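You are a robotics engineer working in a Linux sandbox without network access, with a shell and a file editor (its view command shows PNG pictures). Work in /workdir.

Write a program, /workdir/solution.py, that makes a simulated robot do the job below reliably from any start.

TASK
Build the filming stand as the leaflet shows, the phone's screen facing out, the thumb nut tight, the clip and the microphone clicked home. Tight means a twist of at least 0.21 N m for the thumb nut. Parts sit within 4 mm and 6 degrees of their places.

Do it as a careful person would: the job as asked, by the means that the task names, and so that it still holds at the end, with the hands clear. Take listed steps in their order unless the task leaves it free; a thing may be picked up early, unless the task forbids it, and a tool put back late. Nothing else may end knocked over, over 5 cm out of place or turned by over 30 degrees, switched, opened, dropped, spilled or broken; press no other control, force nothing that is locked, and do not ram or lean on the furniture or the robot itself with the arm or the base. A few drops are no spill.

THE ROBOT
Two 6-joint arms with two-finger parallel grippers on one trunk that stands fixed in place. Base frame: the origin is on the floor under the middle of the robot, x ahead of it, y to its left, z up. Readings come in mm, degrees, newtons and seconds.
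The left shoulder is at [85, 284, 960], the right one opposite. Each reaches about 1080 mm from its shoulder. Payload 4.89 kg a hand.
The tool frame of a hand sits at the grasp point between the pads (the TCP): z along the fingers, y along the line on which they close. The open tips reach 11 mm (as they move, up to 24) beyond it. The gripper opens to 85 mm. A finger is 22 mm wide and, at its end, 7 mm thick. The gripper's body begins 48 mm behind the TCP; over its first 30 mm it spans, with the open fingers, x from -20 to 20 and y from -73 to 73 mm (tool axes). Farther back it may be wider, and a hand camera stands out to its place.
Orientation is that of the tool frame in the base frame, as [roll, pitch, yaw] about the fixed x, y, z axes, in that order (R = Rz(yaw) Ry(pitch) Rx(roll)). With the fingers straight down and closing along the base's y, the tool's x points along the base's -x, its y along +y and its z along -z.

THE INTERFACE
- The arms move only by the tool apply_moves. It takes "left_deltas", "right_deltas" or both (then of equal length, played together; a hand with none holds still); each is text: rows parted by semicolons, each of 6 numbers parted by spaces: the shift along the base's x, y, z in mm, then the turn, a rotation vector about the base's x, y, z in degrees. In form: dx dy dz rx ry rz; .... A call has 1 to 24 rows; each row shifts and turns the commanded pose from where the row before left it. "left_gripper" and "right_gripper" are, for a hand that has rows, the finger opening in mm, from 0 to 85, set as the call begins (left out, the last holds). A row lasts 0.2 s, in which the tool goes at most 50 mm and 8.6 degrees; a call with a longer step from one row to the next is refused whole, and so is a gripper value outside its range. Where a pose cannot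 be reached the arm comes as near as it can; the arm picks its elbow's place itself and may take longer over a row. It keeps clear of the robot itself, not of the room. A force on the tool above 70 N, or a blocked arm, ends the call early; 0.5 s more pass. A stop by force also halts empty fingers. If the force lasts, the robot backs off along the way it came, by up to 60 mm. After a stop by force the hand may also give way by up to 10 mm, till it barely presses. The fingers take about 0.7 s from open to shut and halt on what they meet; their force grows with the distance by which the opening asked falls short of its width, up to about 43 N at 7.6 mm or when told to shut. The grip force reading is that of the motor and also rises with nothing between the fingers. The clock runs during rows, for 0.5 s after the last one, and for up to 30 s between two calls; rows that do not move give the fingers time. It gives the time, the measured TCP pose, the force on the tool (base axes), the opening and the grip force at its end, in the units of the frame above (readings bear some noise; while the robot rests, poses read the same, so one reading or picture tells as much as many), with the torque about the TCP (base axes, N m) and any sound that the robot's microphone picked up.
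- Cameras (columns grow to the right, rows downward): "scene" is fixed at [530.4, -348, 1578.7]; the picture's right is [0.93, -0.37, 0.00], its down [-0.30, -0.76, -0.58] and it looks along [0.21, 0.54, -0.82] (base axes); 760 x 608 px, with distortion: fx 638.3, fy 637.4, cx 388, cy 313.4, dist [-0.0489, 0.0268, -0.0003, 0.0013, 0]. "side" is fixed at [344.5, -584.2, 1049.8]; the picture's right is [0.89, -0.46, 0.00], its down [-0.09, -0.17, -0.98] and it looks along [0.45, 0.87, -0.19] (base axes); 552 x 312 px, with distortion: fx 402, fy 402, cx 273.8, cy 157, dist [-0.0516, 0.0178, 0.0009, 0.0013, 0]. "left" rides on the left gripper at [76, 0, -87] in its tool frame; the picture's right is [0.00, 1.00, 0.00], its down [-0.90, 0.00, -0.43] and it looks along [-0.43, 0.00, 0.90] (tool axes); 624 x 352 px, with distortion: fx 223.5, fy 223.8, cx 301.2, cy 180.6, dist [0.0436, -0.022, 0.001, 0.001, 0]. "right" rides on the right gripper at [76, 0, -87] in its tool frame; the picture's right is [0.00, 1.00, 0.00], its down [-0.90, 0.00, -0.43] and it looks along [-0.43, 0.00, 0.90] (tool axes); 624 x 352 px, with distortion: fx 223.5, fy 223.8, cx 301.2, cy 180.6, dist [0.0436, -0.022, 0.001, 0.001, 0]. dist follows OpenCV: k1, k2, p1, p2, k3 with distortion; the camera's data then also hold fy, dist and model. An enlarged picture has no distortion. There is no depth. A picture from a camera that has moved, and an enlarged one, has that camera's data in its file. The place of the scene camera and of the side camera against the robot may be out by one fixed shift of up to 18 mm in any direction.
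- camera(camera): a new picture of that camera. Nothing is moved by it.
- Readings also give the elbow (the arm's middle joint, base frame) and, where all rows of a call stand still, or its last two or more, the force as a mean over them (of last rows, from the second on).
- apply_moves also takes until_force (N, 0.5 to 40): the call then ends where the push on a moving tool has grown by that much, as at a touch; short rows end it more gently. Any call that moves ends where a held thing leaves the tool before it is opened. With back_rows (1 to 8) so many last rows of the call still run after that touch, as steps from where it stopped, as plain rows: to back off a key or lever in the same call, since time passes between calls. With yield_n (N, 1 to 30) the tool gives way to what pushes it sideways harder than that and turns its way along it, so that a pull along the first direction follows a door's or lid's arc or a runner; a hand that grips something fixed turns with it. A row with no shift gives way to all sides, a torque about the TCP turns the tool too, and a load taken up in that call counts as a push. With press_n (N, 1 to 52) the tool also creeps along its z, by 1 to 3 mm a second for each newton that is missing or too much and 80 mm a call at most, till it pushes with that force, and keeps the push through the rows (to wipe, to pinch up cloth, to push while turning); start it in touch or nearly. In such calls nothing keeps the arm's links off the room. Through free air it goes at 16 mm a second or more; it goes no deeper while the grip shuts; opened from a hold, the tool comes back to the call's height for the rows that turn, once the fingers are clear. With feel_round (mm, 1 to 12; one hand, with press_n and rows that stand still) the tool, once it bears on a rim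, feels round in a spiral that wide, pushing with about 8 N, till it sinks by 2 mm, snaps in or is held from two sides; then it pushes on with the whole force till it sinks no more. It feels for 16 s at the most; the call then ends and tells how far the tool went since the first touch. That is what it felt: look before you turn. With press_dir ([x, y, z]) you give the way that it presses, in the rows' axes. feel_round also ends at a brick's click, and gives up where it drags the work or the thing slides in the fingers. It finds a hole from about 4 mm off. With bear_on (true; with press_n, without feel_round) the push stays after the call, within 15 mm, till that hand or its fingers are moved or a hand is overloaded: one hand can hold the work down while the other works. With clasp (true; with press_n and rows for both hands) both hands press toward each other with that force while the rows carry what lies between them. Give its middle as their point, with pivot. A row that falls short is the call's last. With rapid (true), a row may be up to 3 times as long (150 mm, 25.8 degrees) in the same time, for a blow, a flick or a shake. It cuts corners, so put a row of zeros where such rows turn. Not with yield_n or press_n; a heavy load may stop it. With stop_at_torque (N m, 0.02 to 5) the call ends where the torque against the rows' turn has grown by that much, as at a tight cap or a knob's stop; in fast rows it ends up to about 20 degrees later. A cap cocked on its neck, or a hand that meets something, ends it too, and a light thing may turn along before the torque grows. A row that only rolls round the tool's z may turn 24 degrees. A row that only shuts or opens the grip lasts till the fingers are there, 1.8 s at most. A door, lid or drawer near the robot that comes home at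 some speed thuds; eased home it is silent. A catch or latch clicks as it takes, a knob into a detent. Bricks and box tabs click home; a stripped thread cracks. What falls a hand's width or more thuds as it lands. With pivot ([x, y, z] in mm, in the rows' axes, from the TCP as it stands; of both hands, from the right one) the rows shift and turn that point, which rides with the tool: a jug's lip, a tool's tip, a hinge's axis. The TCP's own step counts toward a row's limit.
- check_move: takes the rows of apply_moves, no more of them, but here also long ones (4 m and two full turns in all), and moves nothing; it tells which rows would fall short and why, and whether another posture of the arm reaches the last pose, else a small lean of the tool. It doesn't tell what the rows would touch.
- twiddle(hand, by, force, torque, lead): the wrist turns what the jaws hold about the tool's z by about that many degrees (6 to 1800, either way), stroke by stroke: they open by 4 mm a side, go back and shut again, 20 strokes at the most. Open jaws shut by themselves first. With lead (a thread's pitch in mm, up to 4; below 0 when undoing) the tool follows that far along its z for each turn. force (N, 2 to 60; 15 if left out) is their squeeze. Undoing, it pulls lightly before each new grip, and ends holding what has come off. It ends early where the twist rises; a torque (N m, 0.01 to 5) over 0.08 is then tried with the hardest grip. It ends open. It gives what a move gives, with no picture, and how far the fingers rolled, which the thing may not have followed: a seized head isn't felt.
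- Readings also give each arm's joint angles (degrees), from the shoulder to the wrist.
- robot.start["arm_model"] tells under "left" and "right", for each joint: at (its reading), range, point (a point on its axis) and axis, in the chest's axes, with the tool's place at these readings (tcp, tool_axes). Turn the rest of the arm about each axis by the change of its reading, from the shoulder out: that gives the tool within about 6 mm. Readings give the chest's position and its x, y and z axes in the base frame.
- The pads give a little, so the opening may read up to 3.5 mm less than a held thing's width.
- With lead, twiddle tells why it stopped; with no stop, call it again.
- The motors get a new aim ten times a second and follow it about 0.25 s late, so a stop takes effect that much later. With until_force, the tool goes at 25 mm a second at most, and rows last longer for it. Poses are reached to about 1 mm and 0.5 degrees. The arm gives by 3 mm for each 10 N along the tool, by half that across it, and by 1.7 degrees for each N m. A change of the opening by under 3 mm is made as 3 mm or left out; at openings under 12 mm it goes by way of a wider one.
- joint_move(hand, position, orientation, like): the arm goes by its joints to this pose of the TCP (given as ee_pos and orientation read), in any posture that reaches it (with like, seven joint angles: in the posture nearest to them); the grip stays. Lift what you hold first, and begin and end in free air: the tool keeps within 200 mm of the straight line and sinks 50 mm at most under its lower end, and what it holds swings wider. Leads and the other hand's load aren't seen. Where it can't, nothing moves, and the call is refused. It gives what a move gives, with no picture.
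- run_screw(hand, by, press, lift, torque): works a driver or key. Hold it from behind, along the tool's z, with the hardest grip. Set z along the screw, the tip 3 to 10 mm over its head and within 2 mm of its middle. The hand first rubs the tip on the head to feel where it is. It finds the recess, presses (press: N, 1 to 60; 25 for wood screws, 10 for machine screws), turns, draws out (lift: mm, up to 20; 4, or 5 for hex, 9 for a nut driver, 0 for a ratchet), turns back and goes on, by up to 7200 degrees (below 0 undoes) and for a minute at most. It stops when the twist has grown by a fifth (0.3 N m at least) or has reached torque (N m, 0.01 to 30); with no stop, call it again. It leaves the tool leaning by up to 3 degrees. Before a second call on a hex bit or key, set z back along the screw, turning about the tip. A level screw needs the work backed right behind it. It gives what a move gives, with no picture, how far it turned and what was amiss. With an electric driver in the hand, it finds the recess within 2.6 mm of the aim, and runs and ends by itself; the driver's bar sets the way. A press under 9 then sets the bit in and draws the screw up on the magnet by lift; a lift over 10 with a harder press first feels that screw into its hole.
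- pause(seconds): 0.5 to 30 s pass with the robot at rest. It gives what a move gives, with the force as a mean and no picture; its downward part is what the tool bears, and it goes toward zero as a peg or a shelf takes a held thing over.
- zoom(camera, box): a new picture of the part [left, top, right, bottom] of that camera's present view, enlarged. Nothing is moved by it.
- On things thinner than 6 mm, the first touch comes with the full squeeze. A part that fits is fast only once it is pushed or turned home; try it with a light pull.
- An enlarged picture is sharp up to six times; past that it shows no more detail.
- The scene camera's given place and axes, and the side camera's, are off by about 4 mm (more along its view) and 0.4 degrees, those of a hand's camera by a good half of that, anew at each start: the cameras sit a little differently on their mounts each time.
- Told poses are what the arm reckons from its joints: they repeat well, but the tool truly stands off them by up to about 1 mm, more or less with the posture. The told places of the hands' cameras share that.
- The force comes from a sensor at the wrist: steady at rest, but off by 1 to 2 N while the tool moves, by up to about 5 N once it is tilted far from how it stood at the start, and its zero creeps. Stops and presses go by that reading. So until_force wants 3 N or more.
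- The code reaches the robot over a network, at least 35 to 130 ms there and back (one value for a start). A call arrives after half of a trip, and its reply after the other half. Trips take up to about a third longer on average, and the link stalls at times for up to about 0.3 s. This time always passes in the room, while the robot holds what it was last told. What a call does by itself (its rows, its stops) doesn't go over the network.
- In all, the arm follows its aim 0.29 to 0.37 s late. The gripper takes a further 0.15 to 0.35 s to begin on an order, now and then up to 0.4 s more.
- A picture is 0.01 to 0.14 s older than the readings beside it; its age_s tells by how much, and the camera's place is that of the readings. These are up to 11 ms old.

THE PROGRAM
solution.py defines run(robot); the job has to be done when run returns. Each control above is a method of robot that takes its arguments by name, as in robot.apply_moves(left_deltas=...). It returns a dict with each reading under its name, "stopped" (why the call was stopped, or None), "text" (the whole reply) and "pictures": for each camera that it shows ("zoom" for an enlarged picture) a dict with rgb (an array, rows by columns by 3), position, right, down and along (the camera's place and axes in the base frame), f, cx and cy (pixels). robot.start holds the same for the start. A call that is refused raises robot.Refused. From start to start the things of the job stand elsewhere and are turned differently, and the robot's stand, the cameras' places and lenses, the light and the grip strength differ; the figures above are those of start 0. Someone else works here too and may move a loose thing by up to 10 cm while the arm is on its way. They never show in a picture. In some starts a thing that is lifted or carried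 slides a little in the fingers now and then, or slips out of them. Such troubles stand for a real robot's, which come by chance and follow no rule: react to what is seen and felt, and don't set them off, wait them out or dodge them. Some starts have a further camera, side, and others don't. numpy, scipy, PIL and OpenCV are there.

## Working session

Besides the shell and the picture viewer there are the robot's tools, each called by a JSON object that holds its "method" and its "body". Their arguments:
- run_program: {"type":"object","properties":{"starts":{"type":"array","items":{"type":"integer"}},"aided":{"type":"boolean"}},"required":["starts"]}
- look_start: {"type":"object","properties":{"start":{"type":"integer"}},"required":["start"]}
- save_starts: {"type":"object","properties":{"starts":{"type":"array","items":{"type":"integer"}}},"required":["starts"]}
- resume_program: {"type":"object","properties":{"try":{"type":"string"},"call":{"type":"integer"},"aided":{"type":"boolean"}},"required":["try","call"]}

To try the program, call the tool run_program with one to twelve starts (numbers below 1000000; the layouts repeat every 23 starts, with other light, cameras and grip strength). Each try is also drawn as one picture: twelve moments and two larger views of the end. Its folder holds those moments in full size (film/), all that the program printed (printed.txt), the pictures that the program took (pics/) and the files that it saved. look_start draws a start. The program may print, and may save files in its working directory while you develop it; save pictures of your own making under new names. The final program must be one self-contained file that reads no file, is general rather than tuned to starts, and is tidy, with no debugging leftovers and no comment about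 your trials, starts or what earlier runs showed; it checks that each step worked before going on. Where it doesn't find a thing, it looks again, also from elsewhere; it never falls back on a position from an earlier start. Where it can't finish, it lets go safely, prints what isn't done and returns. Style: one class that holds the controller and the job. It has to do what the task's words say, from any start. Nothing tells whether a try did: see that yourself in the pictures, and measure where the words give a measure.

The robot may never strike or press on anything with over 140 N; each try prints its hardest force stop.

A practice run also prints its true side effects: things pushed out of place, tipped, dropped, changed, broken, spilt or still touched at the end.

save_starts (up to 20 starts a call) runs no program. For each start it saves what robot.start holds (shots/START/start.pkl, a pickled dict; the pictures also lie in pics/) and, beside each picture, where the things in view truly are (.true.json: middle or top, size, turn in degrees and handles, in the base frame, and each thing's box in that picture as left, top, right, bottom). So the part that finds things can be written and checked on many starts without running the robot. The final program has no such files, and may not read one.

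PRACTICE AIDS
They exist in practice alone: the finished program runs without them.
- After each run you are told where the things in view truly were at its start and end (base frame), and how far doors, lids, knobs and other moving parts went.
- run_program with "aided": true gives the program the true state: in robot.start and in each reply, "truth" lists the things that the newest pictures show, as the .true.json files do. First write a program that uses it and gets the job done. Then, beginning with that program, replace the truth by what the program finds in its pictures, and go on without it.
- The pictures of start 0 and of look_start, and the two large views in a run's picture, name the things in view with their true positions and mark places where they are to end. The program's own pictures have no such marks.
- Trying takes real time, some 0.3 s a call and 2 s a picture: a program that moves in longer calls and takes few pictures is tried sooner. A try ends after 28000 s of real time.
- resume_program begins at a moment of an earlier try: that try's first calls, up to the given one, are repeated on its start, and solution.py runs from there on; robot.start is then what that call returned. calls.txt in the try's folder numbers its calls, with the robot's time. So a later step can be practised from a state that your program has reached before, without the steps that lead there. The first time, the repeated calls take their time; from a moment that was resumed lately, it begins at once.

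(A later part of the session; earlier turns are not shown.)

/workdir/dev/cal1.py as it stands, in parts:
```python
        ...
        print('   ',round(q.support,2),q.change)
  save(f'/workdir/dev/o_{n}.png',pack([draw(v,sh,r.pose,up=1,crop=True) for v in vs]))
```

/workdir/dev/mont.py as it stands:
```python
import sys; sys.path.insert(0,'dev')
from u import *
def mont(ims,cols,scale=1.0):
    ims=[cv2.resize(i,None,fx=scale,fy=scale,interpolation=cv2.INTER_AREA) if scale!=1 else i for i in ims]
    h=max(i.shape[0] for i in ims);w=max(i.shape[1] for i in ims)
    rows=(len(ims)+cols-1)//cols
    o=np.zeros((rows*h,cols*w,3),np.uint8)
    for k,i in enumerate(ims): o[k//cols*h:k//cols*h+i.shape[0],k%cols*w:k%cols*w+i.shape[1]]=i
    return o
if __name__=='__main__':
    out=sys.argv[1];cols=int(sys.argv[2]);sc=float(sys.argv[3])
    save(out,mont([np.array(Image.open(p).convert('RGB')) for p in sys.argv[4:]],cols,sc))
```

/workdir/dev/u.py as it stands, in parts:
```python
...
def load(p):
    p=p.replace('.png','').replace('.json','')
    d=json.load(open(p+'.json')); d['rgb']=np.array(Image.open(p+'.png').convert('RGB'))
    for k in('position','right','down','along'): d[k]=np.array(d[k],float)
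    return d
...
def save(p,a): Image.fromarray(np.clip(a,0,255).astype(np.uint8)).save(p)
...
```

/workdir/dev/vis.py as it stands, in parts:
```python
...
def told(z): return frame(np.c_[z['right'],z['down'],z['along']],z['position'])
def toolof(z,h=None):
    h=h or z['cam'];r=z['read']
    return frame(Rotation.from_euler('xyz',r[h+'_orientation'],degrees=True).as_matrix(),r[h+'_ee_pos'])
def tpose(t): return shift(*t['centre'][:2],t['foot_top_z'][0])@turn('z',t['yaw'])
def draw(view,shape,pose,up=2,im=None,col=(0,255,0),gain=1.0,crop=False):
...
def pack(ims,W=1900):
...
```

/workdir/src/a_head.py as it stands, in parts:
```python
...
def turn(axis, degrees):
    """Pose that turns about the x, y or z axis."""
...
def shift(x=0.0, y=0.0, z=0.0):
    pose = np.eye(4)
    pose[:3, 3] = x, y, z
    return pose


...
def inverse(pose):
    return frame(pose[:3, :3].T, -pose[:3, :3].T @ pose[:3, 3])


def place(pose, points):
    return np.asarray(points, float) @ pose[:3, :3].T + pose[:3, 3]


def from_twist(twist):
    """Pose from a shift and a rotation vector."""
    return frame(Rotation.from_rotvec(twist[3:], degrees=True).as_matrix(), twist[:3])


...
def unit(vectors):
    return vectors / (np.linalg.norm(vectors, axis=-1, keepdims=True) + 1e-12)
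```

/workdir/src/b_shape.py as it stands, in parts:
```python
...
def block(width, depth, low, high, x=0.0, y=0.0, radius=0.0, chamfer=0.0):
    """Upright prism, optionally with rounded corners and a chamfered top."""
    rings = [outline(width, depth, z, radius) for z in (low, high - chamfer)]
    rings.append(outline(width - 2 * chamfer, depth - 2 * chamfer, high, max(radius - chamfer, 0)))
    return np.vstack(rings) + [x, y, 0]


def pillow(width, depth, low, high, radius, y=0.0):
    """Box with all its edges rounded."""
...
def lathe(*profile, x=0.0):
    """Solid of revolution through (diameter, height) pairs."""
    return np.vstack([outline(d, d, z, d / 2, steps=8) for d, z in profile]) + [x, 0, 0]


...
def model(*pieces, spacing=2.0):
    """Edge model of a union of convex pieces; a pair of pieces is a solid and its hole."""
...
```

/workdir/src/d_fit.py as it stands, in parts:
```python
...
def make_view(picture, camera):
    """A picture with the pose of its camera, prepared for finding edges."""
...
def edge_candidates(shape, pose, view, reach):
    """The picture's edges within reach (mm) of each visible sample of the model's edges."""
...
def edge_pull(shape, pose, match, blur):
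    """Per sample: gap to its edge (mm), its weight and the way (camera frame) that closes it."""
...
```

View /workdir/dev/v.png

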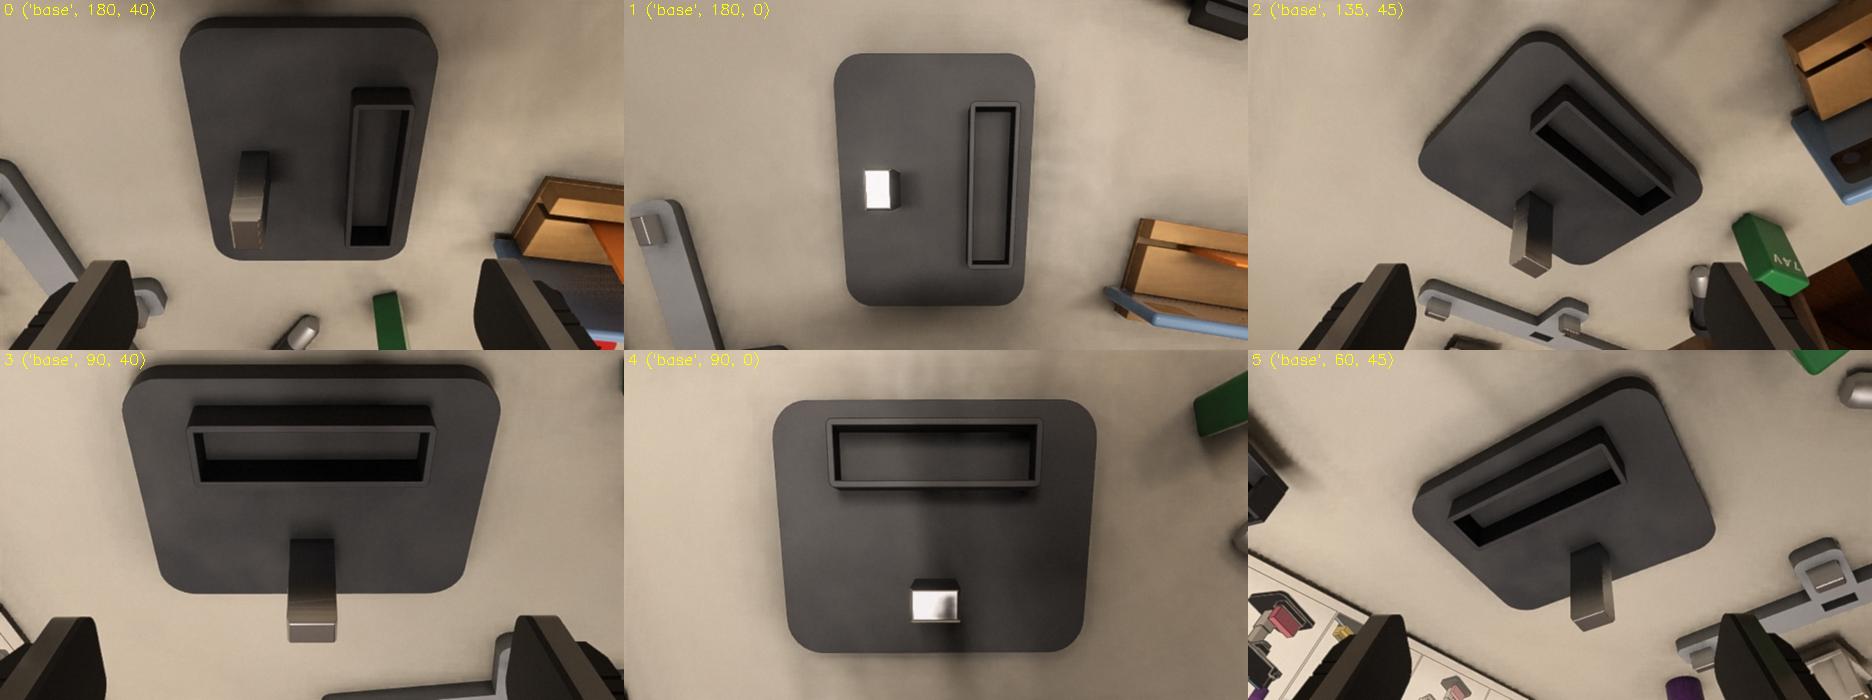

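```bash
cd /workdir/dev; cat > tri1.py <<'EOF'
from vis import *
L=pickle.load(open('/workdir/runs/004_start2/log.pkl','rb'))
X=from_twist(np.array([1.3,3.2,-4.5,0,.33,0]))
def rayof(i,u,v):
    z=L[i];C=told(z)@X;u%=624;v%=350
    return C[:3,3],unit(C[:3,:3]@[(u-z['cx'])/z['f'],(v-z['cy'])/z['f'],1])
def T(name,*obs,z=None,y=None):
    n=L[obs[0][0]]['tag'][0];t=L[obs[0][0]]['truth'][n];P=tpose(t)
    if n=='mic': P[2,3]=740
    rs=[rayof(*o) for o in obs];Pi=inverse(P);rs=[(place(Pi,o),Pi[:3,:3]@d) for o,d in rs]
    if z is not None: o,d=rs[0];p=o+d*(z-o[2])/d[2];e=0
    elif y is not None: o,d=rs[0];p=o+d*(y-o[1])/d[1];e=0
    else:
        A=sum(np.eye(3)-np.outer(d,d) for o,d in rs);b=sum((np.eye(3)-np.outer(d,d))@o for o,d in rs);p=np.linalg.solve(A,b)
        e=max(np.linalg.norm(np.cross(p-o,d)) for o,d in rs)
    print(n,name,p.round(1),round(e,1))
T('pocket in',(4,833,425),(3,194,432),(1,1015,108+0)) if 0 else None
T('pocket in +x-y',(4,833,425),(3,194,432),(1,1015,260))
T('pocket in -x+y',(4,1035,481),(3,421,480),(1,976,107))
T('pocket out',(4,828,419),z=28);T('pocket out',(4,1041,487),z=28)
T('peg top',(4,912,591),(3,290,625));T('peg top',(4,957,620),(3,334,640))
T('peg foot',(3,290,539),(0,268,152));T('peg foot',(3,334,539),z=12)
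T('plate edge',(3,310,378),y=-62.5);T('plate corner',(4,807,400),z=12);T('plate corner',(4,773,435),z=12)
T('hole',(14,909,115),(13,285,124));T('hole',(14,955,138),(13,331,142))
T('peg c',(14,915,215),(13,293,212));T('peg c',(14,949,229),(13,324,222))
T('peg l',(14,1145,117),(13,517,146));T('peg l',(14,1179,131),(13,551,156))
T('pin',(14,696,122),(13,79,156),(16,1604,67));T('pin foot',(14,714,126),z=10)
for u in((800,96),(800,157),(902,170),(962,170),(932,249),(677,125),(1188,125),(692,96)): T('bar',(14,*u),z=10)
T('bar thick',(13,200,108),y=39.5)
T('pocket in',(25,833,47),(24,232,105));T('pocket in',(25,1025,157),(24,378,166))
T('pocket out',(25,815,33),(24,218,95));T('pocket out',(25,1040,170),(24,392,175))
T('shelf',(25,759,47),(24,171,47));T('shelf',(25,1101,47),(24,442,47))
T('top',(25,746,184),(24,176,261));T('top',(25,1111,260),(24,439,295))
T('shoulder',(25,737,172),(24,164,243));T('shoulder',(25,1118,271),(31,787,885))
T('side top',(30,105,723),(31,779,829));T('side top',(30,115,768),(31,791,853))
T('lip top',(30,132,723),(31,799,828));T('lip top',(30,163,731),(31,823,832))
T('lip foot',(31,795,743),y=-27.5);T('lip foot',(31,833,749),y=-27.5);T('foot',(31,846,730),z=0);T('foot',(31,1013,730),z=0);T('foot',(31,930,722),z=0)
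T('foot',(34,850,1062),z=0);T('foot',(34,1007,1062),z=0)
T('lip chamfer',(31,805,815),y=-27.5);T('slot floor',(25,930,296),z=19);T('slot',(25,768,290),z=55);T('slot',(25,816,280),z=19)
T('post top',(93,254,888),(94,878,951));T('post top',(93,357,914),(94,978,966))
T('tab top',(93,277,892),(94,901,988));T('tab top',(93,332,912),(94,955,997))
T('end top',(93,93,845),(94,703,822));T('end top',(93,100,891),(94,712,855))
T('lip top',(93,108,845),(94,716,821));T('lip top',(93,137,852),(94,747,824))
T('beam',(93,200,847),z=24);T('beam',(93,200,889),z=24);T('beam',(94,800,784),(93,190,847));T('beam low',(94,800,773),y=-8)
T('foot',(93,259,838),z=18);T('foot',(93,357,838),z=18);T('foot',(93,300,833),z=18);T('foot',(94,930,758),y=-14)
T('top',(40,1482,515),z=122);T('top',(40,1555,416),z=122);T('top',(40,1555,611),z=122)
T('key',(40,1524,446),(38,275,617));T('key',(40,1517,439),z=129);T('key',(40,1589,591),z=129)
T('stud',(40,1553,515),(38,306,644),(41,309,989));T('stud',(40,1528,515),z=143);T('stud',(40,1535,515),z=144)
T('shoulder',(38,305,561),y=12);T('collar',(38,305,435),y=16)
T('hole',(45,878,171),(44,255,198));T('hole',(45,975,216),(44,353,230));T('out',(45,855,190),z=16);T('out',(45,920,237),z=16);T('out',(45,920,151),z=16);T('lip',(45,920,92),z=9);T('lip',(44,300,121),y=-13.5)
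for u in((1421,880),(1440,853),(1502,852),(1612,851),(1651,832),(1692,833),(1425,862)): T('mic',(70,*u),z=11)
T('nut',(124,1451,1211),z=17);T('nut',(124,1548,1107),z=17);T('nut',(124,1519,1211),z=17);T('nut',(124,1577,1211),z=17);T('nut',(124,1646,1211),z=17)
for u in((750,820),(1116,818),(764,1029),(1105,1028),(760,980),(763,994),(752,851),(754,885)): T('rest',(104,*u),z=16)
EOF
python3 tri1.py
```

```text
base pocket in +x-y [ 11.8 -50.8  86.5] 49.4
base pocket in -x+y [-14.2 -30.4  88.2] 50.9
base pocket out [ 48.9 -51.7  28. ] 0
base pocket out [-53.6 -21.6  28. ] 0
base peg top [ 8.2 24.5 72.7] 0.3
base peg top [-11.3  37.4  70.3] 0.2
base peg foot [ 9.1 23.2 17.4] 0.2
base peg foot [-13.2  27.6  12. ] 0
base plate edge [ -1.  -62.5  15.5] 0
base plate corner [ 61.8 -63.5  12. ] 0
base plate corner [ 80.  -47.6  12. ] 0
bar hole [-12.3  30.8  12.5] 0.2
bar hole [12.2 19.4 12.9] 0.3
bar peg c [ -9.1 -20.   26.7] 0.4
bar peg c [  8.8 -27.2  27.5] 0.3
bar peg l [106.1  28.1  28.6] 0.0
bar peg l [124.7  21.7  28.4] 0.7
bar pin [-115.2   25.7   33.7] 0.6
bar pin foot [-116.6   25.6   10. ] 0
bar bar [-69.8  40.4  10. ] 0
bar bar [-72.    9.9  10. ] 0
bar bar [-16.9   3.1  10. ] 0
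bar bar [15.9  3.1 10. ] 0
bar bar [ -0.6 -40.1  10. ] 0
bar bar [-136.2   26.1   10. ] 0
bar bar [136.8  26.1  10. ] 0
bar bar [-126.4   40.4   10. ] 0
bar bar thick [-56.1  39.5  10.5] 0
light pocket in [-20.1  24.5  45.4] 0.1
light pocket in [19.3  2.8 44.6] 0.3
light pocket out [-23.7  27.2  44.8] 0.1
light pocket out [22.9  0.2 45.4] 0.2
light shelf [-38.9  27.1  20.8] 0.3
light shelf [37.9 26.8 20.7] 0.3
light top [-34.   -2.2  75.7] 0.1
light top [ 34.  -16.3  75.2] 0.2
light shoulder [-36.9   0.   71.4] 0.4
light shoulder [ 35.3 -18.8  69.8] 0.8
light side top [ 37.  -28.1  58.8] 0.3
light side top [ 35.2 -19.9  58.5] 0.7
light lip top [ 31.9 -28.1  58.5] 0.2
light lip top [ 26.  -26.7  58.3] 0.2
light lip foot [ 36.8 -27.5  17.8] 0
light lip foot [ 25.8 -27.5  21.1] 0
light foot [ 23.7 -20.6   0. ] 0
light foot [-27.  -20.3   0. ] 0
light foot [ -1.8 -23.3   0. ] 0
light foot [-38.2 -26.9   0. ] 0
light foot [-38.1  26.9   0. ] 0
light lip chamfer [ 30.8 -27.5  52.2] 0
light slot floor [ -0.9 -28.7  19. ] 0
light slot [-34.1 -23.5  55. ] 0
light slot [-28.  -24.7  19. ] 0
cradle post top [15.5  4.8 96.5] 0.1
cradle post top [-16.3  12.7  95.8] 0.1
cradle tab top [  7.7   5.6 110.7] 0.0
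cradle tab top [ -8.4  11.3 109.5] 0.2
cradle end top [78.5 -9.4 48.8] 0.1
cradle end top [78.5  7.  47.1] 0.4
cradle lip top [73.6 -9.4 48.2] 0.4
cradle lip top [63.4 -7.  46.8] 0.4
cradle beam [43.2 -9.4 24. ] 0
cradle beam [44.   6.9 24. ] 0
cradle beam [47.3 -9.4 25.8] 0.5
cradle beam low [49.3 -8.  16.4] 0
cradle foot [ 19.7 -13.1  18. ] 0
cradle foot [-20.5 -13.1  18. ] 0
cradle foot [  2.9 -15.1  18. ] 0
cradle foot [ -0.4 -14.   15.4] 0
pole top [  0.4 -11.7 122. ] 0
pole top [-15.6   0.9 122. ] 0
pole top [ 16.6   0.9 122. ] 0
pole key [ -9.9  -4.2 130.5] 0.4
pole key [-11.5  -5.3 129. ] 0
pole key [ 12.8   6.7 129. ] 0
pole stud [  0.6   0.5 145.4] 0.3
pole stud [  0.5  -3.3 143. ] 0
pole stud [  0.5  -2.2 144. ] 0
pole shoulder [  0.4  12.  120.7] 0
pole collar [-0. 16. 56.] 0
clip hole [ 9.3  1.6 17.3] 0.0
clip hole [-9.6 10.1 17.2] 0.0
clip out [13.8  5.2 16. ] 0
clip out [ 1.2 14.1 16. ] 0
clip out [ 1.1 -2.  16. ] 0
clip lip [  1.1 -13.2   9. ] 0
clip lip [  0.7 -13.5  12.7] 0
mic mic [42.9  0.4 11. ] 0
mic mic [36.2 -7.9 11. ] 0
mic mic [16.2 -8.2 11. ] 0
mic mic [-19.2  -8.4  11. ] 0
mic mic [-31.6 -14.1  11. ] 0
mic mic [-44.7 -13.8  11. ] 0
mic mic [41.2 -5.2 11. ] 0
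nut nut [15.2 -1.3 17. ] 0
nut nut [ -0.7 -17.1  17. ] 0
nut nut [ 4.2 -1.3 17. ] 0
nut nut [-5.2 -1.2 17. ] 0
nut nut [-16.4  -1.2  17. ] 0
phone rest [ 58.9 -16.   16. ] 0
phone rest [-61.6 -16.3  16. ] 0
phone rest [59.2 53.8 16. ] 0
phone rest [-62.   53.9  16. ] 0
phone rest [59.4 36.5 16. ] 0
phone rest [58.7 41.4 16. ] 0
phone rest [58.9 -6.3 16. ] 0
phone rest [59.1  4.6 16. ] 0
```

```bash
cd /workdir; cat > src/c_parts.py <<'EOF'

# ---------------------------------------------------------------- the parts
# Each part stands on z = 0 the way it is mounted, its length along x and its front toward -y.

def wall(x, y, z, bevel=None):
    """Box between pairs of limits; bevel = (axis, end, width, height) cuts a lead-in at its top."""
    corners = np.array(list(product(x, y, z)), float)
    if bevel is None:
        return corners
    axis, end, width, height = bevel
    limits = (x, y)[axis]
    cut = (corners[:, axis] == limits[end]) & (corners[:, 2] == z[1])
    lower, inner = corners[cut] - [0, 0, height], corners[cut].copy()
    inner[:, axis] += width * np.sign(limits[1 - end] - limits[end])
    return np.vstack([corners[~cut], lower, inner])


def both_ends(*pieces):
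    return [piece * [side, 1, 1] for piece in pieces for side in (1, -1)]


SHAPES = {
    'base': model(
        block(160, 125, 0, 14, radius=18),
        (block(102, 32, 14, 30, y=-36, radius=3), block(95, 25, 14, 30, y=-36)),
        block(22, 16, 14, 71, y=30, chamfer=1.5), spacing=3),
    'bank': model(pillow(92, 22, 0, 60, 3)),
    'pole': model(
        block(40, 32, 0, 60, radius=4), block(32, 24, 60, 120, radius=4),
        block(24, 12, 120, 129, chamfer=1.2), lathe((8, 129), (8, 142), (6, 144))),
    'bar': model(
        (block(266, 32, 0, 12, y=23.5, radius=10), block(24.6, 12.6, 0, 12, y=23.5)),
        block(32, 63, 0, 12, y=-8, radius=10) if 0 else np.vstack([block(32, 21, 0, 12, y=-29, radius=10), block(32, 2, 0, 12, y=6.5)]),
        block(20, 10, 12, 27, y=-24.5, chamfer=1.2), block(20, 10, 12, 27, x=115, y=23.5, chamfer=1.2),
        lathe((6, 12), (6, 31), (3.5, 34), x=-115) + [0, 23.5, 0], spacing=2.5),
    'nut': model((lathe((31.4, 5), (31.4, 17)), lathe((9, 5), (9, 17))), lathe((24, 0), (24, 5)), spacing=1.5),
    'cradle': model(
        block(40, 28, 0, 16, radius=4), block(156, 16, 16, 24, y=-1), block(32, 8, 16, 95, y=9.5),
        block(18, 8, 95, 109, y=9.5, chamfer=1),
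        *both_ends(wall((74.5, 78), (-9, 7), (24, 46), (0, 0, 2, 4)),
                   wall((63, 74.5), (-9, -5.5), (24, 46), (1, 1, 2, 4)),
                   wall((63, 74.5), (3.5, 7), (24, 46), (1, 0, 2, 4)))),
    'phone': model(pillow(147, 8, 0, 71, 3)),
    'clip': model(
        (block(28, 16, 0, 16, y=5.5, radius=3), block(18.6, 8.6, 0, 16, y=5.5)),
        pillow(28, 11, 0, 11, 1.5, y=-8), spacing=1.5),
    'light': model(
        block(50, 46, 0, 16, radius=4), block(76, 55, 16, 19),
        np.vstack([block(74, 19, 19, 69, y=-9.5), block(68, 14, 69, 74, y=-9.5)]),
        (block(46, 27, 19, 44, y=13.5), block(39.5, 21.5, 19, 44, y=13.5)),
        *both_ends(wall((33, 37.5), (-27.5, -19), (19, 57), (0, 0, 3, 6)),
                   wall((26, 33), (-27.5, -24), (19, 57), (1, 1, 2, 6)))),
    'battery': model(pillow(38, 20, 0, 56, 2)),
    'filter': model(pillow(64, 3, 0, 62, 1)),
    'mic': model(
        lathe((28, 0), (28, 12)), lathe((18, 12), (18, 60)), lathe((17, 60), (17, 79), (11, 84))),
    'foam': model(lathe((36, 0), (36, 30), (33, 38), (24, 44.5), (10, 47))),
    'rest': model(
        wall((-60, 60), (-35, 35), (0, 6)), wall((-60, 60), (-35, -25), (6, 22)),
        wall((-60, 60), (-15, 17), (6, 22)), wall((-60, 60), (22, 35), (6, 22)), spacing=3),
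}

EOF
cat > dev/dims.py <<'EOF'
from vis import *
import sys
L=pickle.load(open('/workdir/runs/004_start2/log.pkl','rb'))
X=from_twist(np.array([1.3,3.2,-5.5,0,.33,0]))
def start_pose(n):
    t=L[-1]['truth'][n];P=tpose(t)
    if n=='mic': P=shift(*t['centre'])@turn('z',t['yaw'])@turn('y',95)@shift(0,0,-42)
    if n=='filter': P=shift(*t['centre'])@turn('z',t['yaw'])@turn('x',-3)@shift(0,0,-31)
    return P
FINGERS=model(block(24,34,-60,12,y=59),block(24,34,-60,12,y=-59))
def views_of(n):
    vs=[]
    for z in L:
        if z['tag'][0]==n or (n=='rest' and z['tag'][0] in('phone','filter')):
            v=make_view(z,told(z)@X);v.blockers=[(FINGERS,toolof(z))]+[(SHAPES[m],start_pose(m)) for m in SHAPES if m!=n];vs.append(v)
    return vs
def plane_fit(sh,vs,poses,blur0=0.6):
    """per-face offsets with a free pose for every view"""
    keys={};rows=[]
    def key(nrm,p):
        k=tuple(np.round(np.r_[nrm,nrm@p],2)+0.0)
        return keys.setdefault(k,len(keys))
    data=[]
    for v,P in zip(vs,poses):
        m=edge_candidates(sh,P,v,1.8)
        if m is None: continue
        i=m.index;ka=np.array([key(a,p) for a,p in zip(sh.one[i],sh.point[i])]);kb=np.array([key(a,p) for a,p in zip(sh.other[i],sh.point[i])])
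        A=np.linalg.inv(np.stack([sh.one[i],sh.other[i],sh.tangent[i]],1))
        da,db=A[:,:,0].copy(),A[:,:,1].copy()
        s=~sh.sharp[i];da[s]=db[s]=unit(sh.one[i][s]+sh.other[i][s])/2
        data.append((m,P,ka,kb,da,db))
    nk=len(keys);x=np.zeros(nk+6*len(data));p0=sh.point.copy()
    for blur in np.geomspace(blur0,0.2,14):
        pr=np.r_[np.full(nk,1/1.0**2),np.tile([1/.5**2]*3+[1/.1**2]*3,len(data))];H=np.diag(pr);b=-pr*x;cnt=np.zeros(nk);tot=np.zeros(nk)
        for j,(m,P,ka,kb,da,db) in enumerate(data):
            sh.point=p0.copy();sh.point[m.index]+=da*x[ka,None]+db*x[kb,None]
            Pj=P@from_twist(x[nk+6*j:nk+6*j+6]);e=edge_pull(sh,Pj,m,blur)
            w=e.way@(inverse(Pj)@m.view.camera)[:3,:3].T
            J=np.zeros((len(w),len(x)));r=np.arange(len(w))
            J[r,ka]+=(w*da).sum(1);J[r,kb]+=(w*db).sum(1)
            J[:,nk+6*j:nk+6*j+6]=np.c_[w,np.radians(np.cross(sh.point[m.index],w))]
            W=e.weight/0.3**2;H+=J.T@(J*W[:,None]);b+=J.T@(W*e.gap)
            for k in(ka,kb): np.add.at(cnt,k,e.support*e.length);np.add.at(tot,k,e.length)
        x+=np.linalg.solve(H,b)
    sh.point=p0
    out=sorted((int(np.argmax(np.abs(k[:3]))) if max(np.abs(k[:3]))>.999 else 3,k,x[i],cnt[i],tot[i]) for k,i in keys.items())
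    for ax in range(3):
        print('  ','xyz'[ax],' | '.join('%s%g→%.2f (%d/%d)'%('+' if k[ax]>0 else '-',k[3]*k[ax],(k[3]+d)*k[ax],c,t) for a,k,d,c,t in sorted(out,key=lambda o:o[1][3]*o[1][ax]) if a==ax and t>8))
    print('   o',' | '.join('%s %+.2f (%d/%d)'%(np.array(k),d,c,t) for a,k,d,c,t in out if a==3 and t>25 and abs(d)>.12))
    return [P@from_twist(x[nk+6*j:nk+6*j+6]) for j,(m,P,*_) in enumerate(data)]
if __name__=='__main__':
  for n in sys.argv[1:]:
    sh=SHAPES[n];vs=views_of(n);P=start_pose(n)
    t=3 if n in('mic','filter','phone') else .01
    r=fit(sh,vs,P,[2,2,.5 if t<1 else 2,t,t,2],reach=2.5)
    rs=[fit(sh,[v],r.pose,[.6,.6,.6,.1,.1,.1],reach=1.5) for v in vs]
    print(n,'%.2f'%r.support,r.change,np.array([q.support for q in rs]))
    plane_fit(sh,vs,[q.pose for q in rs])
    save(f'/workdir/dev/o_{n}.png',pack([draw(v,sh,q.pose,up=2,crop=True,gain=.6 if n in('base','cradle','mic') else 1) for v,q in list(zip(vs,rs))[:8]]))
EOF
cd dev; time python3 dims.py base bar pole cradle light clip rest
```

```text
base 0.34 [-0.73  0.92  3.25  0.01  0.01 -0.08] [0.55 0.68 0.56 0.56 0.62 0.52 0.66 0.53 0.4  0.66 0.42 0.52]
   x --80→-80.12 (378/449) | --51→-49.60 (62/129) | --47.5→-47.11 (143/196) | --11→-10.90 (177/278) | +11→10.87 (177/278) | +47.5→47.19 (150/194) | +51→49.78 (75/129) | +80→80.18 (425/444)
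   y --62.5→-62.56 (494/511) | --52→-50.74 (364/480) | --48.5→-48.11 (603/709) | +-23.5→-23.93 (389/493) | +-20→-21.17 (517/673) | -22→22.83 (238/376) | +38→37.56 (164/273) | +62.5→62.68 (439/586)
   z --0→0.17 (402/532) | -14→14.07 (919/1054) | +14→13.81 (1794/2008) | +30→31.41 (1464/2010) | +71→69.14 (163/255)
   o [-0.98 -0.2   0.   87.14] +0.26 (30/39) | [-0.98  0.2   0.   87.14] +0.28 (31/37) | [-0.83 -0.56  0.   93.93] +0.27 (33/42) | [-0.83  0.56  0.   93.93] +0.32 (29/38) | [-0.71  0.    0.71 56.92] -1.28 (66/129) | [-0.56 -0.83  0.   89.1 ] +0.28 (42/49) | [-0.56  0.83  0.   89.1 ] +0.38 (39/49) | [-0.2  -0.98  0.   73.39] +0.25 (39/42) | [-0.2   0.98  0.   73.39] +0.38 (35/44) | [ 0.   -0.71  0.71 33.59] -1.21 (67/183) | [ 0.    0.71  0.71 76.01] -1.55 (94/161) | [ 0.2  -0.98  0.   73.39] +0.19 (39/42) | [ 0.2   0.98  0.   73.39] +0.32 (28/44) | [ 0.56 -0.83  0.   89.1 ] +0.29 (44/49) | [ 0.56  0.83  0.   89.1 ] +0.38 (30/44) | [ 0.71  0.    0.71 56.92] -1.12 (58/129) | [ 0.83 -0.56  0.   93.93] +0.29 (40/43) | [ 0.83  0.56  0.   93.93] +0.34 (32/44) | [ 0.98 -0.2   0.   87.14] +0.32 (37/39) | [ 0.98  0.2   0.   87.14] +0.32 (38/44)
bar 0.39 [ 0.74  1.47  0.83  0.01  0.01 -0.07] [0.52 0.57 0.37 0.58 0.4  0.37 0.49 0.37 0.53 0.52 0.4  0.33]
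   x --133→-134.18 (42/69) | --119.74→-119.82 (8/8) | --115.13→-115.13 (15/15) | +-113.76→-114.17 (9/10) | +-109.16→-109.05 (16/18) | --16→-16.04 (160/222) | --12.3→-12.39 (80/115) | --10→-10.21 (68/121) | +10→9.89 (66/122) | +12.3→12.59 (86/115) | +16→16.29 (148/224) | -105→105.70 (116/199) | +125→124.93 (67/120) | +133→134.29 (26/67)
   y --39.5→-40.97 (25/61) | --29.5→-29.09 (105/176) | +-19.5→-20.49 (115/235) | -7.5→8.77 (1278/1823) | +7.5→8.17 (10/20) | -9.13→9.34 (34/37) | +15.1→14.88 (30/39) | -17.2→17.48 (127/160) | -18.5→18.51 (139/273) | +28.5→28.52 (96/196) | +29.8→29.79 (170/222) | -31.67→32.16 (8/9) | +39.5→38.73 (1080/1454)
   z --0→-0.05 (1065/1449) | -12→11.52 (179/313) | +12→11.76 (2273/3380) | +27→28.07 (351/473) | +34→34.04 (26/48)
   o [-0.98 -0.2   0.   21.45] +0.36 (18/27) | [ -0.98  -0.2    0.   127.03] +1.32 (15/28) | [-0.83 -0.56  0.   31.19] +1.25 (15/33) | [ -0.83  -0.56   0.   102.36] +1.35 (13/25) | [ -0.83   0.56   0.   128.47] +1.41 (13/26) | [ -0.71   0.     0.71 -56.  ] +0.78 (54/104) | [-0.71  0.    0.71 25.31] +0.54 (61/102) | [-0.56 -0.83  0.   37.67] -1.04 (6/37) | [-0.56 -0.83  0.   63.59] +0.54 (17/30) | [ -0.56   0.83   0.   102.67] +0.67 (18/31) | [-0.29 -0.96  0.   13.88] -0.16 (28/30) | [-0.2  -0.98  0.   16.64] -0.87 (26/47) | [-0.2  -0.98  0.   39.91] -0.97 (3/25) | [ 0.   -0.71  0.71  5.16] +0.54 (97/191) | [ 0.   -0.71  0.71 39.1 ] +1.08 (132/198) | [0.   0.71 0.71 4.45] +0.65 (121/198) | [ 0.    0.71  0.71 38.4 ] +0.74 (121/188) | [ 0.2  -0.98  0.   16.64] -0.80 (23/45) | [ 0.2  -0.98  0.   39.91] -0.88 (3/26) | [ 0.29  0.96  0.   -7.91] -0.33 (29/38) | [ 0.56 -0.83  0.   37.67] -0.62 (5/37) | [ 0.56 -0.83  0.   63.59] +0.50 (19/30) | [  0.56   0.83   0.   102.67] +0.64 (19/30) | [ 0.71  0.    0.71 25.31] +0.87 (53/102) | [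  0.71   0.     0.71 106.63] +0.66 (45/80) | [ 0.83 -0.56  0.   31.19] +1.60 (13/33) | [  0.83  -0.56   0.   102.36] +1.36 (14/28) | [  0.83   0.56   0.   128.47] +1.34 (11/25) | [ 0.98 -0.2   0.   21.45] +0.60 (15/27)
pole 0.38 [-0.42  0.76  1.66  0.    0.    0.14] [0.49 0.7  0.39 0.48 0.32 0.67 0.55 0.65]
   x --20→-19.92 (58/108) | --16→-16.34 (76/98) | --12→-12.03 (54/83) | --3.98→-4.03 (7/9) | --3.98→-3.97 (7/10) | +3.98→4.10 (7/10) | +3.98→3.78 (6/10) | +12→12.05 (45/80) | +16→16.26 (80/99) | +20→20.02 (83/117)
   y --16→-15.97 (120/162) | --12→-12.17 (92/138) | --6→-6.04 (72/105) | --3.98→-3.91 (13/16) | --3.98→-4.01 (7/9) | +3.98→3.90 (7/11) | +3.98→3.79 (12/18) | +6→5.99 (122/163) | +12→12.26 (108/162) | +16→15.89 (152/198)
   z --0→0.12 (85/142) | -60→58.21 (45/110) | +60→60.65 (262/408) | -120→119.63 (60/75) | +120→119.27 (273/360) | -129→129.34 (11/35) | +129→130.37 (160/220) | +144→144.05 (59/75)
   o [-0.98  0.2   0.   17.25] +0.46 (34/38) | [-0.98  0.2   0.   21.96] +0.35 (15/37) | [-0.83 -0.56  0.   18.35] +0.83 (15/37) | [-0.83 -0.56  0.   23.89] +0.16 (7/37) | [-0.83  0.56  0.   18.35] +0.66 (34/38) | [-0.71  0.    0.71 98.85] +1.02 (50/93) | [-0.56 -0.83  0.   17.24] +0.84 (13/36) | [-0.56 -0.83  0.   22.79] -0.13 (7/35) | [-0.56  0.83  0.   17.24] +0.78 (35/39) | [-0.56  0.83  0.   22.79] -0.15 (27/38) | [-0.2  -0.98  0.   14.11] +0.39 (46/66) | [-0.2  -0.98  0.   18.81] +0.17 (41/65) | [-0.2   0.98  0.   14.11] +0.17 (31/39) | [-0.2   0.98  0.   18.81] +0.63 (27/38) | [ 0.   -0.71  0.71 94.61] +0.89 (93/156) | [ 0.    0.71  0.71 94.61] +0.93 (137/192) | [ 0.2   0.98  0.   14.11] +0.31 (33/38) | [ 0.56 -0.83  0.   17.24] +0.58 (34/36) | [ 0.56 -0.83  0.   22.79] -0.33 (27/36) | [ 0.56  0.83  0.   17.24] +0.62 (57/69) | [ 0.71  0.    0.71 98.85] +0.84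 (54/91) | [ 0.83 -0.56  0.   18.35] +0.79 (34/37) | [ 0.83 -0.56  0.   23.89] +0.29 (24/36) | [ 0.83  0.56  0.   18.35] +0.65 (29/38) | [ 0.83  0.56  0.   23.89] +0.16 (26/38) | [ 0.98  0.2   0.   17.25] +0.29 (34/38) | [ 0.98  0.2   0.   21.96] +0.35 (29/37)
cradle 0.38 [-0.18  0.57  0.53 -0.01 -0.   -0.06] [0.37 0.43 0.42 0.5  0.45 0.43 0.47 0.42 0.42 0.44 0.5  0.44]
   x --78→-78.45 (207/282) | --74.5→-74.64 (68/190) | +-74.5→-74.34 (25/81) | +-63→-65.06 (133/346) | --20→-20.23 (26/37) | --16→-15.83 (352/459) | --9→-8.68 (67/126) | +9→8.83 (77/124) | +16→15.89 (355/460) | +20→20.35 (20/36) | -63→64.99 (148/380) | -74.5→74.96 (29/80) | +74.5→75.04 (89/205) | +78→78.46 (208/279)
   y --14→-14.55 (190/208) | --9→-8.82 (1028/1447) | +-5.5→-5.11 (212/419) | -3.5→4.46 (200/411) | -5.5→5.59 (475/689) | +7→8.10 (812/1162) | +13.5→13.06 (479/661) | +14→13.88 (85/119)
   z --0→-0.62 (140/164) | -16→17.46 (389/522) | +16→16.79 (232/302) | -24→23.41 (140/255) | +24→22.68 (893/1172) | +46→47.08 (549/1031) | -95→95.32 (18/25) | +95→94.72 (165/243) | +109→108.46 (195/264)
   o [ -0.89   0.     0.45 -47.85] +0.45 (68/191) | [-0.71  0.    0.71 82.73] -0.35 (46/96) | [ 0.   -0.71  0.71 72.48] -0.45 (127/214) | [ 0.    0.71  0.71 85.91] -0.25 (120/197) | [ 0.    0.89  0.45 13.86] +1.28 (142/333) | [ 0.71  0.    0.71 82.73] -0.43 (51/96) | [  0.89   0.     0.45 -47.85] +0.28 (74/191)
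light 0.37 [ 0.87  0.69  0.7   0.   -0.   -0.24] [0.37 0.56 0.41 0.55 0.51 0.45 0.52 0.38 0.39 0.49 0.51]
   x --38→-38.46 (156/198) | --37.5→-38.69 (114/156) | --37→-36.39 (145/253) | --33→-33.47 (27/48) | +-33→-33.30 (13/35) | +-26→-27.24 (105/164) | --23→-23.38 (135/179) | --19.75→-19.93 (113/185) | +19.75→19.96 (122/168) | +23→23.34 (135/222) | -26→27.28 (106/170) | -33→33.29 (9/14) | +33→33.46 (36/57) | +37→36.27 (170/301) | +37.5→38.64 (134/202) | +38→38.48 (188/250)
   y --27.5→-28.34 (571/818) | +-24→-23.29 (90/132) | --23→-23.75 (61/63) | --19→-19.12 (308/522) | +-19→-18.55 (68/139) | --0→0.07 (151/209) | +0→0.19 (338/600) | -2.75→2.96 (165/229) | +23→21.93 (5/42) | +24.25→24.57 (231/303) | +27→27.46 (298/363) | +27.5→27.22 (150/243)
   z --0→-0.64 (84/130) | -16→17.35 (278/327) | -19→17.69 (279/591) | +19→20.67 (450/662) | +44→43.62 (969/1121) | +57→58.07 (233/318) | +74→73.92 (724/902)
   o [-0.89  0.    0.45 -6.71] -0.21 (58/76) | [ 0.   -0.89  0.45 47.85] -0.42 (541/773) | [ 0.    0.95  0.32 -6.64] -0.38 (100/157) | [ 0.89  0.    0.45 -6.71] -0.27 (57/80)
clip 0.52 [ 0.15  0.72  0.56 -0.   -0.   -0.52] [0.67 0.69 0.79 0.68 0.72 0.73 0.7  0.75 0.68 0.64]
   x --14→-14.06 (125/134) | --9.3→-9.48 (71/104) | +9.3→9.52 (84/120) | +14→14.09 (118/128)
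   y --13.5→-13.71 (70/72) | --2.5→-2.61 (123/159) | -1.2→1.29 (157/181) | +9.8→9.73 (145/202) | +13.5→13.49 (190/201)
   z --0→-0.15 (154/217) | +16→15.57 (825/914)
   o [-0.83 -0.56  0.   11.81] +0.19 (19/25) | [ 0.   -0.98  0.2  15.09] +0.13 (65/67) | [ 0.   -0.83 -0.56 10.62] +0.61 (47/50) | [ 0.   -0.83  0.56 16.73] +0.27 (49/50) | [ 0.   -0.56 -0.83  6.89] +1.25 (32/33) | [ 0.   -0.56  0.83 16.04] +0.35 (48/50) | [0.   0.56 0.83 7.15] +0.42 (44/50) | [0.   0.83 0.56 3.42] +0.45 (44/50) | [ 0.56  0.83  0.   17.78] +0.13 (30/31) | [ 0.83 -0.56  0.   11.81] +0.29 (20/25) | [ 0.83  0.56  0.   17.92] +0.15 (29/31) | [ 0.98  0.    0.2  15.58] +0.15 (30/31)
rest 0.38 [-0.14  0.8  -0.59 -0.02 -0.    0.18] [0.67 0.57 0.71 0.67 0.76 0.71 0.75 0.6  0.65 0.74 0.6  0.81 0.58 0.51 0.49 0.73 0.91 1.   0.81 0.63 0.56 0.52]
   x --60→-60.52 (249/364) | +60→60.07 (274/390)
   y --35→-35.46 (434/602) | +-25→-25.06 (508/607) | --15→-15.24 (293/392) | +17→17.27 (332/529) | -22→22.13 (411/525) | +35→34.96 (557/751)
   z --0→0.43 (259/310) | -6→6.61 (364/519) | +6→5.95 (10/34) | +22→22.01 (2013/2730)
   o 
real	0m18.087s
user	0m19.431s
sys	0m0.424s
```

```bash
cd /workdir; python3 - <<'EOF'
import re
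s=open('src/c_parts.py').read()
a=s.index("SHAPES = {")
s=s[:a]+'''SHAPES = {
    'base': model(
        block(160, 125, 0, 14, radius=17),
        (block(99.6, 29.6, 14, 32, y=-36, radius=3), block(94, 24, 14, 32, y=-36)),
        block(22, 15, 14, 70.6, y=30, chamfer=1.5), spacing=3),
    'bank': model(pillow(92, 22, 0, 60, 3)),
    'pole': model(
        block(40, 32, 0, 60, radius=4), block(32, 24, 60, 120, radius=3),
        block(24, 12, 120, 131, chamfer=1.2), lathe((8, 131), (8, 142), (6, 144))),
    'bar': model(
        (block(266, 30, 0, 12, y=24.5, radius=9), block(24.8, 12.6, 0, 12, y=24.5)),
        np.vstack([block(32, 21, 0, 12, y=-29, radius=9), block(32, 2, 0, 12, y=8.5)]),
        block(20, 9, 12, 28, y=-23.7, chamfer=1.0), block(19, 10, 12, 28, x=115, y=24.5, chamfer=1.0),
        lathe((6, 12), (6, 31), (3.5, 34), x=-115) + [0, 24.5, 0], spacing=2.5),
    'nut': model((lathe((31.4, 5), (31.4, 17)), lathe((9, 5), (9, 17))), lathe((24, 0), (24, 5)), spacing=1.5),
    'cradle': model(
        block(40, 28, 0, 18, radius=4), block(156, 16, 18, 24, y=-0.5), block(32, 8, 18, 95, y=9.5),
        block(18, 8, 95, 109, y=9.5, chamfer=1),
        *both_ends(wall((74.5, 78), (-8.5, 7.5), (24, 47), (0, 0, 2, 4)),
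                   wall((65, 74.5), (-8.5, -5), (24, 47), (1, 1, 2, 4)),
                   wall((65, 74.5), (4, 7.5), (24, 47), (1, 0, 2, 4)))),
    'phone': model(pillow(147, 8, 0, 71, 3)),
    'clip': model(
        (block(28, 16, 0, 16, y=5.5, radius=3), block(19, 8.6, 0, 16, y=5.5)),
        pillow(28, 11, 0, 11, 1.2, y=-8), spacing=1.5),
    'light': model(
        block(50, 46, 0, 18, radius=4), block(76, 55, 18, 21),
        np.vstack([block(72, 19, 21, 69, y=-9.2), block(68, 14, 69, 74, y=-9.2)]),
        (block(46.4, 27, 21, 44, y=13.8), block(39.6, 21.6, 21, 44, y=13.8)),
        *both_ends(wall((33, 38), (-27.5, -18.7), (21, 58), (0, 0, 3, 6)),
                   wall((27, 33), (-27.5, -23), (21, 58), (1, 1, 3, 6)))),
    'battery': model(pillow(38, 20, 0, 56, 2)),
    'filter': model(pillow(64, 3, 0, 62, 1)),
    'mic': model(
        lathe((28, 0), (28, 12)), lathe((18, 12), (18, 60)), lathe((17, 60), (17, 79), (11, 84))),
    'foam': model(lathe((36, 0), (36, 30), (33, 38), (24, 44.5), (10, 47))),
    'rest': model(
        wall((-60, 60), (-35, 35), (0, 6)), wall((-60, 60), (-35, -25), (6, 22)),
        wall((-60, 60), (-15, 17), (6, 22)), wall((-60, 60), (22, 35), (6, 22)), spacing=3),
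}

'''
open('src/c_parts.py','w').write(s)
s=open('dev/dims.py').read()
s=s.replace("""pr=np.r_[np.full(nk,1/1.0**2),np.tile([1/.5**2]*3+[1/.1**2]*3,len(data))]""","""pr=np.r_[pin,np.tile([1/2**2]*3+[1/.1**2]*3,len(data))]""")
s=s.replace("    nk=len(keys);","    pin=np.array([1e4 if max(abs(k[0]),abs(k[1]),-k[2])>.999 and k[3]>(sh.corners@np.array(k[:3])).max()-.01 else 1 for k in keys])\n    nk=len(keys);")
s=s.replace("[.6,.6,.6,.1,.1,.1],reach=1.5","[2,2,2,.1,.1,.1],reach=2").replace("t>25 and abs(d)>.12","t>25 and abs(d)>.2 and k[0]>=0")
open('dev/dims.py','w').write(s)
EOF
cd dev; time python3 dims.py base bar pole cradle light clip
```

```text
base 0.43 [-0.29  0.1   1.83  0.01  0.01  0.14] [0.8  0.8  0.78 0.73 0.78 0.71 0.81 0.8  0.8  0.83 0.76 0.77]
   x --80→-80.00 (414/459) | --49.8→-49.60 (75/118) | --47→-47.01 (145/189) | --11→-10.86 (176/272) | +11→10.84 (183/272) | +47→47.06 (145/188) | +49.8→49.65 (72/118) | +80→80.00 (436/455)
   y --62.5→-62.50 (500/523) | --50.8→-50.70 (387/468) | --48→-48.07 (615/705) | +-24→-23.99 (409/490) | +-21.2→-21.25 (506/657) | -22.5→22.78 (248/374) | +37.5→37.42 (169/271) | +62.5→62.50 (560/597)
   z --0→0.00 (465/533) | -14→14.04 (887/1013) | +14→13.70 (1916/2017) | +32→31.35 (1562/1956) | +70.6→68.81 (183/247)
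   o [ 0.   -0.71  0.71 32.95] -0.80 (100/183) | [ 0.    0.71  0.71 75.38] -1.21 (93/161) | [ 0.56 -0.83  0.   89.51] -0.24 (42/47) | [ 0.56  0.83  0.   89.51] -0.26 (37/42) | [ 0.71  0.    0.71 56.64] -1.08 (63/122) | [ 0.83 -0.56  0.   94.33] -0.25 (38/41) | [ 0.83  0.56  0.   94.33] -0.26 (36/42)
bar 0.54 [ 0.33  1.07  0.16  0.03  0.01 -0.1 ] [0.61 0.65 0.65 0.66 0.63 0.6  0.66 0.65 0.69 0.7  0.65 0.59]
   x --133→-133.00 (43/68) | --119.83→-119.02 (8/8) | --115.03→-114.12 (15/15) | +-113.86→-113.32 (9/10) | +-109.06→-108.16 (16/18) | --16→-16.01 (177/240) | --12.4→-12.39 (82/116) | --10→-10.21 (65/120) | +10→9.88 (66/121) | +12.4→12.37 (88/115) | +16→16.02 (165/241) | -105.5→104.71 (116/210) | +124.5→123.73 (72/126) | +133→133.00 (35/67)
   y --39.5→-39.50 (38/71) | --28.2→-27.62 (108/181) | +-19.2→-19.22 (126/240) | -9.5→9.87 (1382/1837) | +9.5→9.31 (10/20) | -10.12→10.43 (33/36) | +16.1→16.05 (29/37) | -18.2→18.47 (129/162) | -19.5→19.49 (138/274) | +29.5→29.44 (92/197) | +30.8→30.66 (171/224) | -32.67→32.97 (8/9) | +38.64→38.43 (8/9) | +39.5→39.50 (1116/1464)
   z --0→0.00 (1165/1455) | -12→11.51 (171/306) | +12→11.79 (2439/3400) | +28→27.97 (350/469) | +34→33.77 (28/48)
   o [ 0.   -0.71  0.71  5.3 ] -0.35 (96/181) | [0.   0.71 0.71 5.52] +0.50 (136/197) | [ 0.    0.71  0.71 39.95] -0.24 (117/178) | [ 0.56 -0.83  0.   38.08] +0.31 (26/35) | [ 0.56 -0.83  0.   62.34] +0.33 (22/27) | [  0.56   0.83   0.   103.08] +0.29 (18/28) | [ 0.71  0.    0.71 26.16] -0.34 (47/92) | [  0.71   0.     0.71 107.13] -0.75 (44/78) | [ 0.83 -0.56  0.   31.59] +0.37 (22/30) | [  0.83  -0.56   0.   101.65] +0.44 (20/26)
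pole 0.44 [-0.44  0.77  1.2   0.    0.    0.23] [0.61 0.75 0.53 0.51 0.42 0.69 0.59 0.65]
   x --20→-20.00 (66/117) | --16→-16.34 (83/108) | --12→-12.03 (56/85) | --3.98→-4.11 (7/8) | --3.98→-3.99 (7/9) | +3.98→3.92 (6/9) | +3.98→3.96 (6/9) | +12→12.03 (49/87) | +16→16.23 (85/107) | +20→20.00 (84/117)
   y --16→-16.00 (118/161) | --12→-12.13 (96/144) | --6→-5.99 (76/111) | --3.98→-3.89 (12/14) | --3.98→-3.97 (7/8) | +3.98→3.91 (7/10) | +3.98→4.12 (11/16) | +6→5.84 (131/172) | +12→12.33 (118/173) | +16→16.00 (149/197)
   z --0→-0.00 (86/142) | -60→58.06 (50/110) | +60→60.55 (260/412) | -120→119.47 (59/75) | +120→119.33 (271/364) | -131→131.43 (24/35) | +131→131.18 (164/220) | +144→144.19 (59/75)
   o [ 0.    0.71  0.71 96.03] +0.87 (125/193) | [ 0.56 -0.83  0.   22.79] -0.31 (27/36) | [ 0.56  0.83  0.   17.65] +0.26 (54/67) | [ 0.83 -0.56  0.   18.75] +0.37 (33/35) | [ 0.83 -0.56  0.   23.89] +0.30 (25/36) | [ 0.83  0.56  0.   18.75] +0.28 (27/36) | [ 0.83  0.56  0.   23.89] +0.29 (26/37) | [ 0.98  0.2   0.   21.96] +0.37 (28/37)
cradle 0.44 [-0.3   0.79 -0.82  0.01  0.01 -0.02] [0.53 0.52 0.57 0.59 0.5  0.61 0.51 0.54 0.57 0.49 0.57 0.58]
   x --78→-78.00 (226/274) | --74.5→-74.51 (96/202) | +-74.5→-74.62 (64/82) | +-65→-64.70 (296/380) | --20→-20.11 (31/44) | --16→-15.73 (351/455) | --9→-8.49 (69/126) | +9→8.46 (77/124) | +16→15.76 (364/455) | +20→20.12 (26/43) | -65→64.73 (314/411) | -74.5→74.60 (55/81) | +74.5→74.56 (113/213) | +78→78.00 (230/272)
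   y --14→-14.00 (220/228) | --8.5→-8.43 (1178/1454) | +-5→-4.69 (267/413) | -4→4.75 (261/406) | -5.5→5.77 (469/689) | +7.5→8.36 (908/1159) | +13.5→13.23 (471/651) | +14→14.00 (90/121)
   z --0→0.00 (145/166) | -18→18.12 (382/523) | +18→17.32 (285/333) | -24→23.88 (181/228) | +24→23.27 (944/1207) | +47→47.63 (689/933) | -95→95.05 (17/25) | +95→94.78 (170/243) | +109→108.45 (204/264)
   o [ 0.   -0.71  0.71 72.48] -0.58 (127/214) | [ 0.    0.89  0.45 14.76] +1.05 (175/291) | [  0.89   0.     0.45 -47.4 ] +0.62 (129/191)
light 0.40 [ 0.63  0.85  0.88  0.   -0.   -0.32] [0.55 0.67 0.56 0.56 0.58 0.6  0.64 0.57 0.6  0.6  0.52]
   x --38→-38.00 (261/339) | --36→-35.82 (132/231) | --33→-32.92 (30/46) | +-33→-32.80 (13/33) | +-27→-26.84 (121/157) | --23.2→-23.11 (150/180) | --19.8→-19.61 (143/183) | +19.8→19.59 (134/168) | +23.2→23.05 (152/225) | -27→26.85 (124/165) | -33→32.87 (8/14) | +33→32.92 (44/58) | +36→35.83 (141/270) | +38→38.00 (329/429)
   y --27.5→-27.50 (609/817) | --23→-22.95 (62/63) | +-23→-22.50 (109/153) | --18.7→-18.32 (280/512) | +-18.7→-17.73 (77/142) | -0.3→0.61 (147/196) | +0.3→0.70 (349/584) | -3→3.51 (184/227) | +23→22.12 (5/42) | +24.6→24.70 (274/303) | +27.3→27.62 (242/358) | +27.5→27.50 (149/242)
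   z --0→0.00 (87/133) | -18→17.88 (277/327) | -21→21.93 (361/568) | +21→21.12 (450/656) | +44→43.72 (969/1104) | +58→57.97 (251/323) | +74→73.56 (719/902)
   o [ 0.   -0.89  0.45 47.58] -0.95 (535/760) | [ 0.89  0.    0.45 -6.26] -0.32 (65/83) | [ 0.93  0.    0.37 59.05] -0.36 (87/196)
clip 0.53 [ 0.14  0.73  0.57 -0.   -0.   -0.45] [0.69 0.68 0.84 0.69 0.75 0.78 0.71 0.81 0.75 0.65]
   x --14→-14.00 (128/136) | --9.5→-9.45 (73/104) | +9.5→9.48 (86/121) | +14→14.00 (121/130)
   y --13.5→-13.50 (72/74) | --2.5→-2.55 (124/159) | -1.2→1.33 (162/185) | +9.8→9.73 (147/206) | +13.5→13.50 (189/201)
   z --0→-0.00 (153/218) | +16→15.70 (834/919)
   o [ 0.   -0.83 -0.56 10.74] +0.37 (48/51) | [ 0.   -0.56 -0.83  7.01] +0.81 (33/34) | [ 0.   -0.56  0.83 16.16] +0.31 (49/51) | [0.   0.56 0.83 7.27] +0.44 (44/51) | [0.   0.83 0.56 3.55] +0.46 (45/51)
real	0m16.969s
user	0m18.171s
sys	0m0.329s
```

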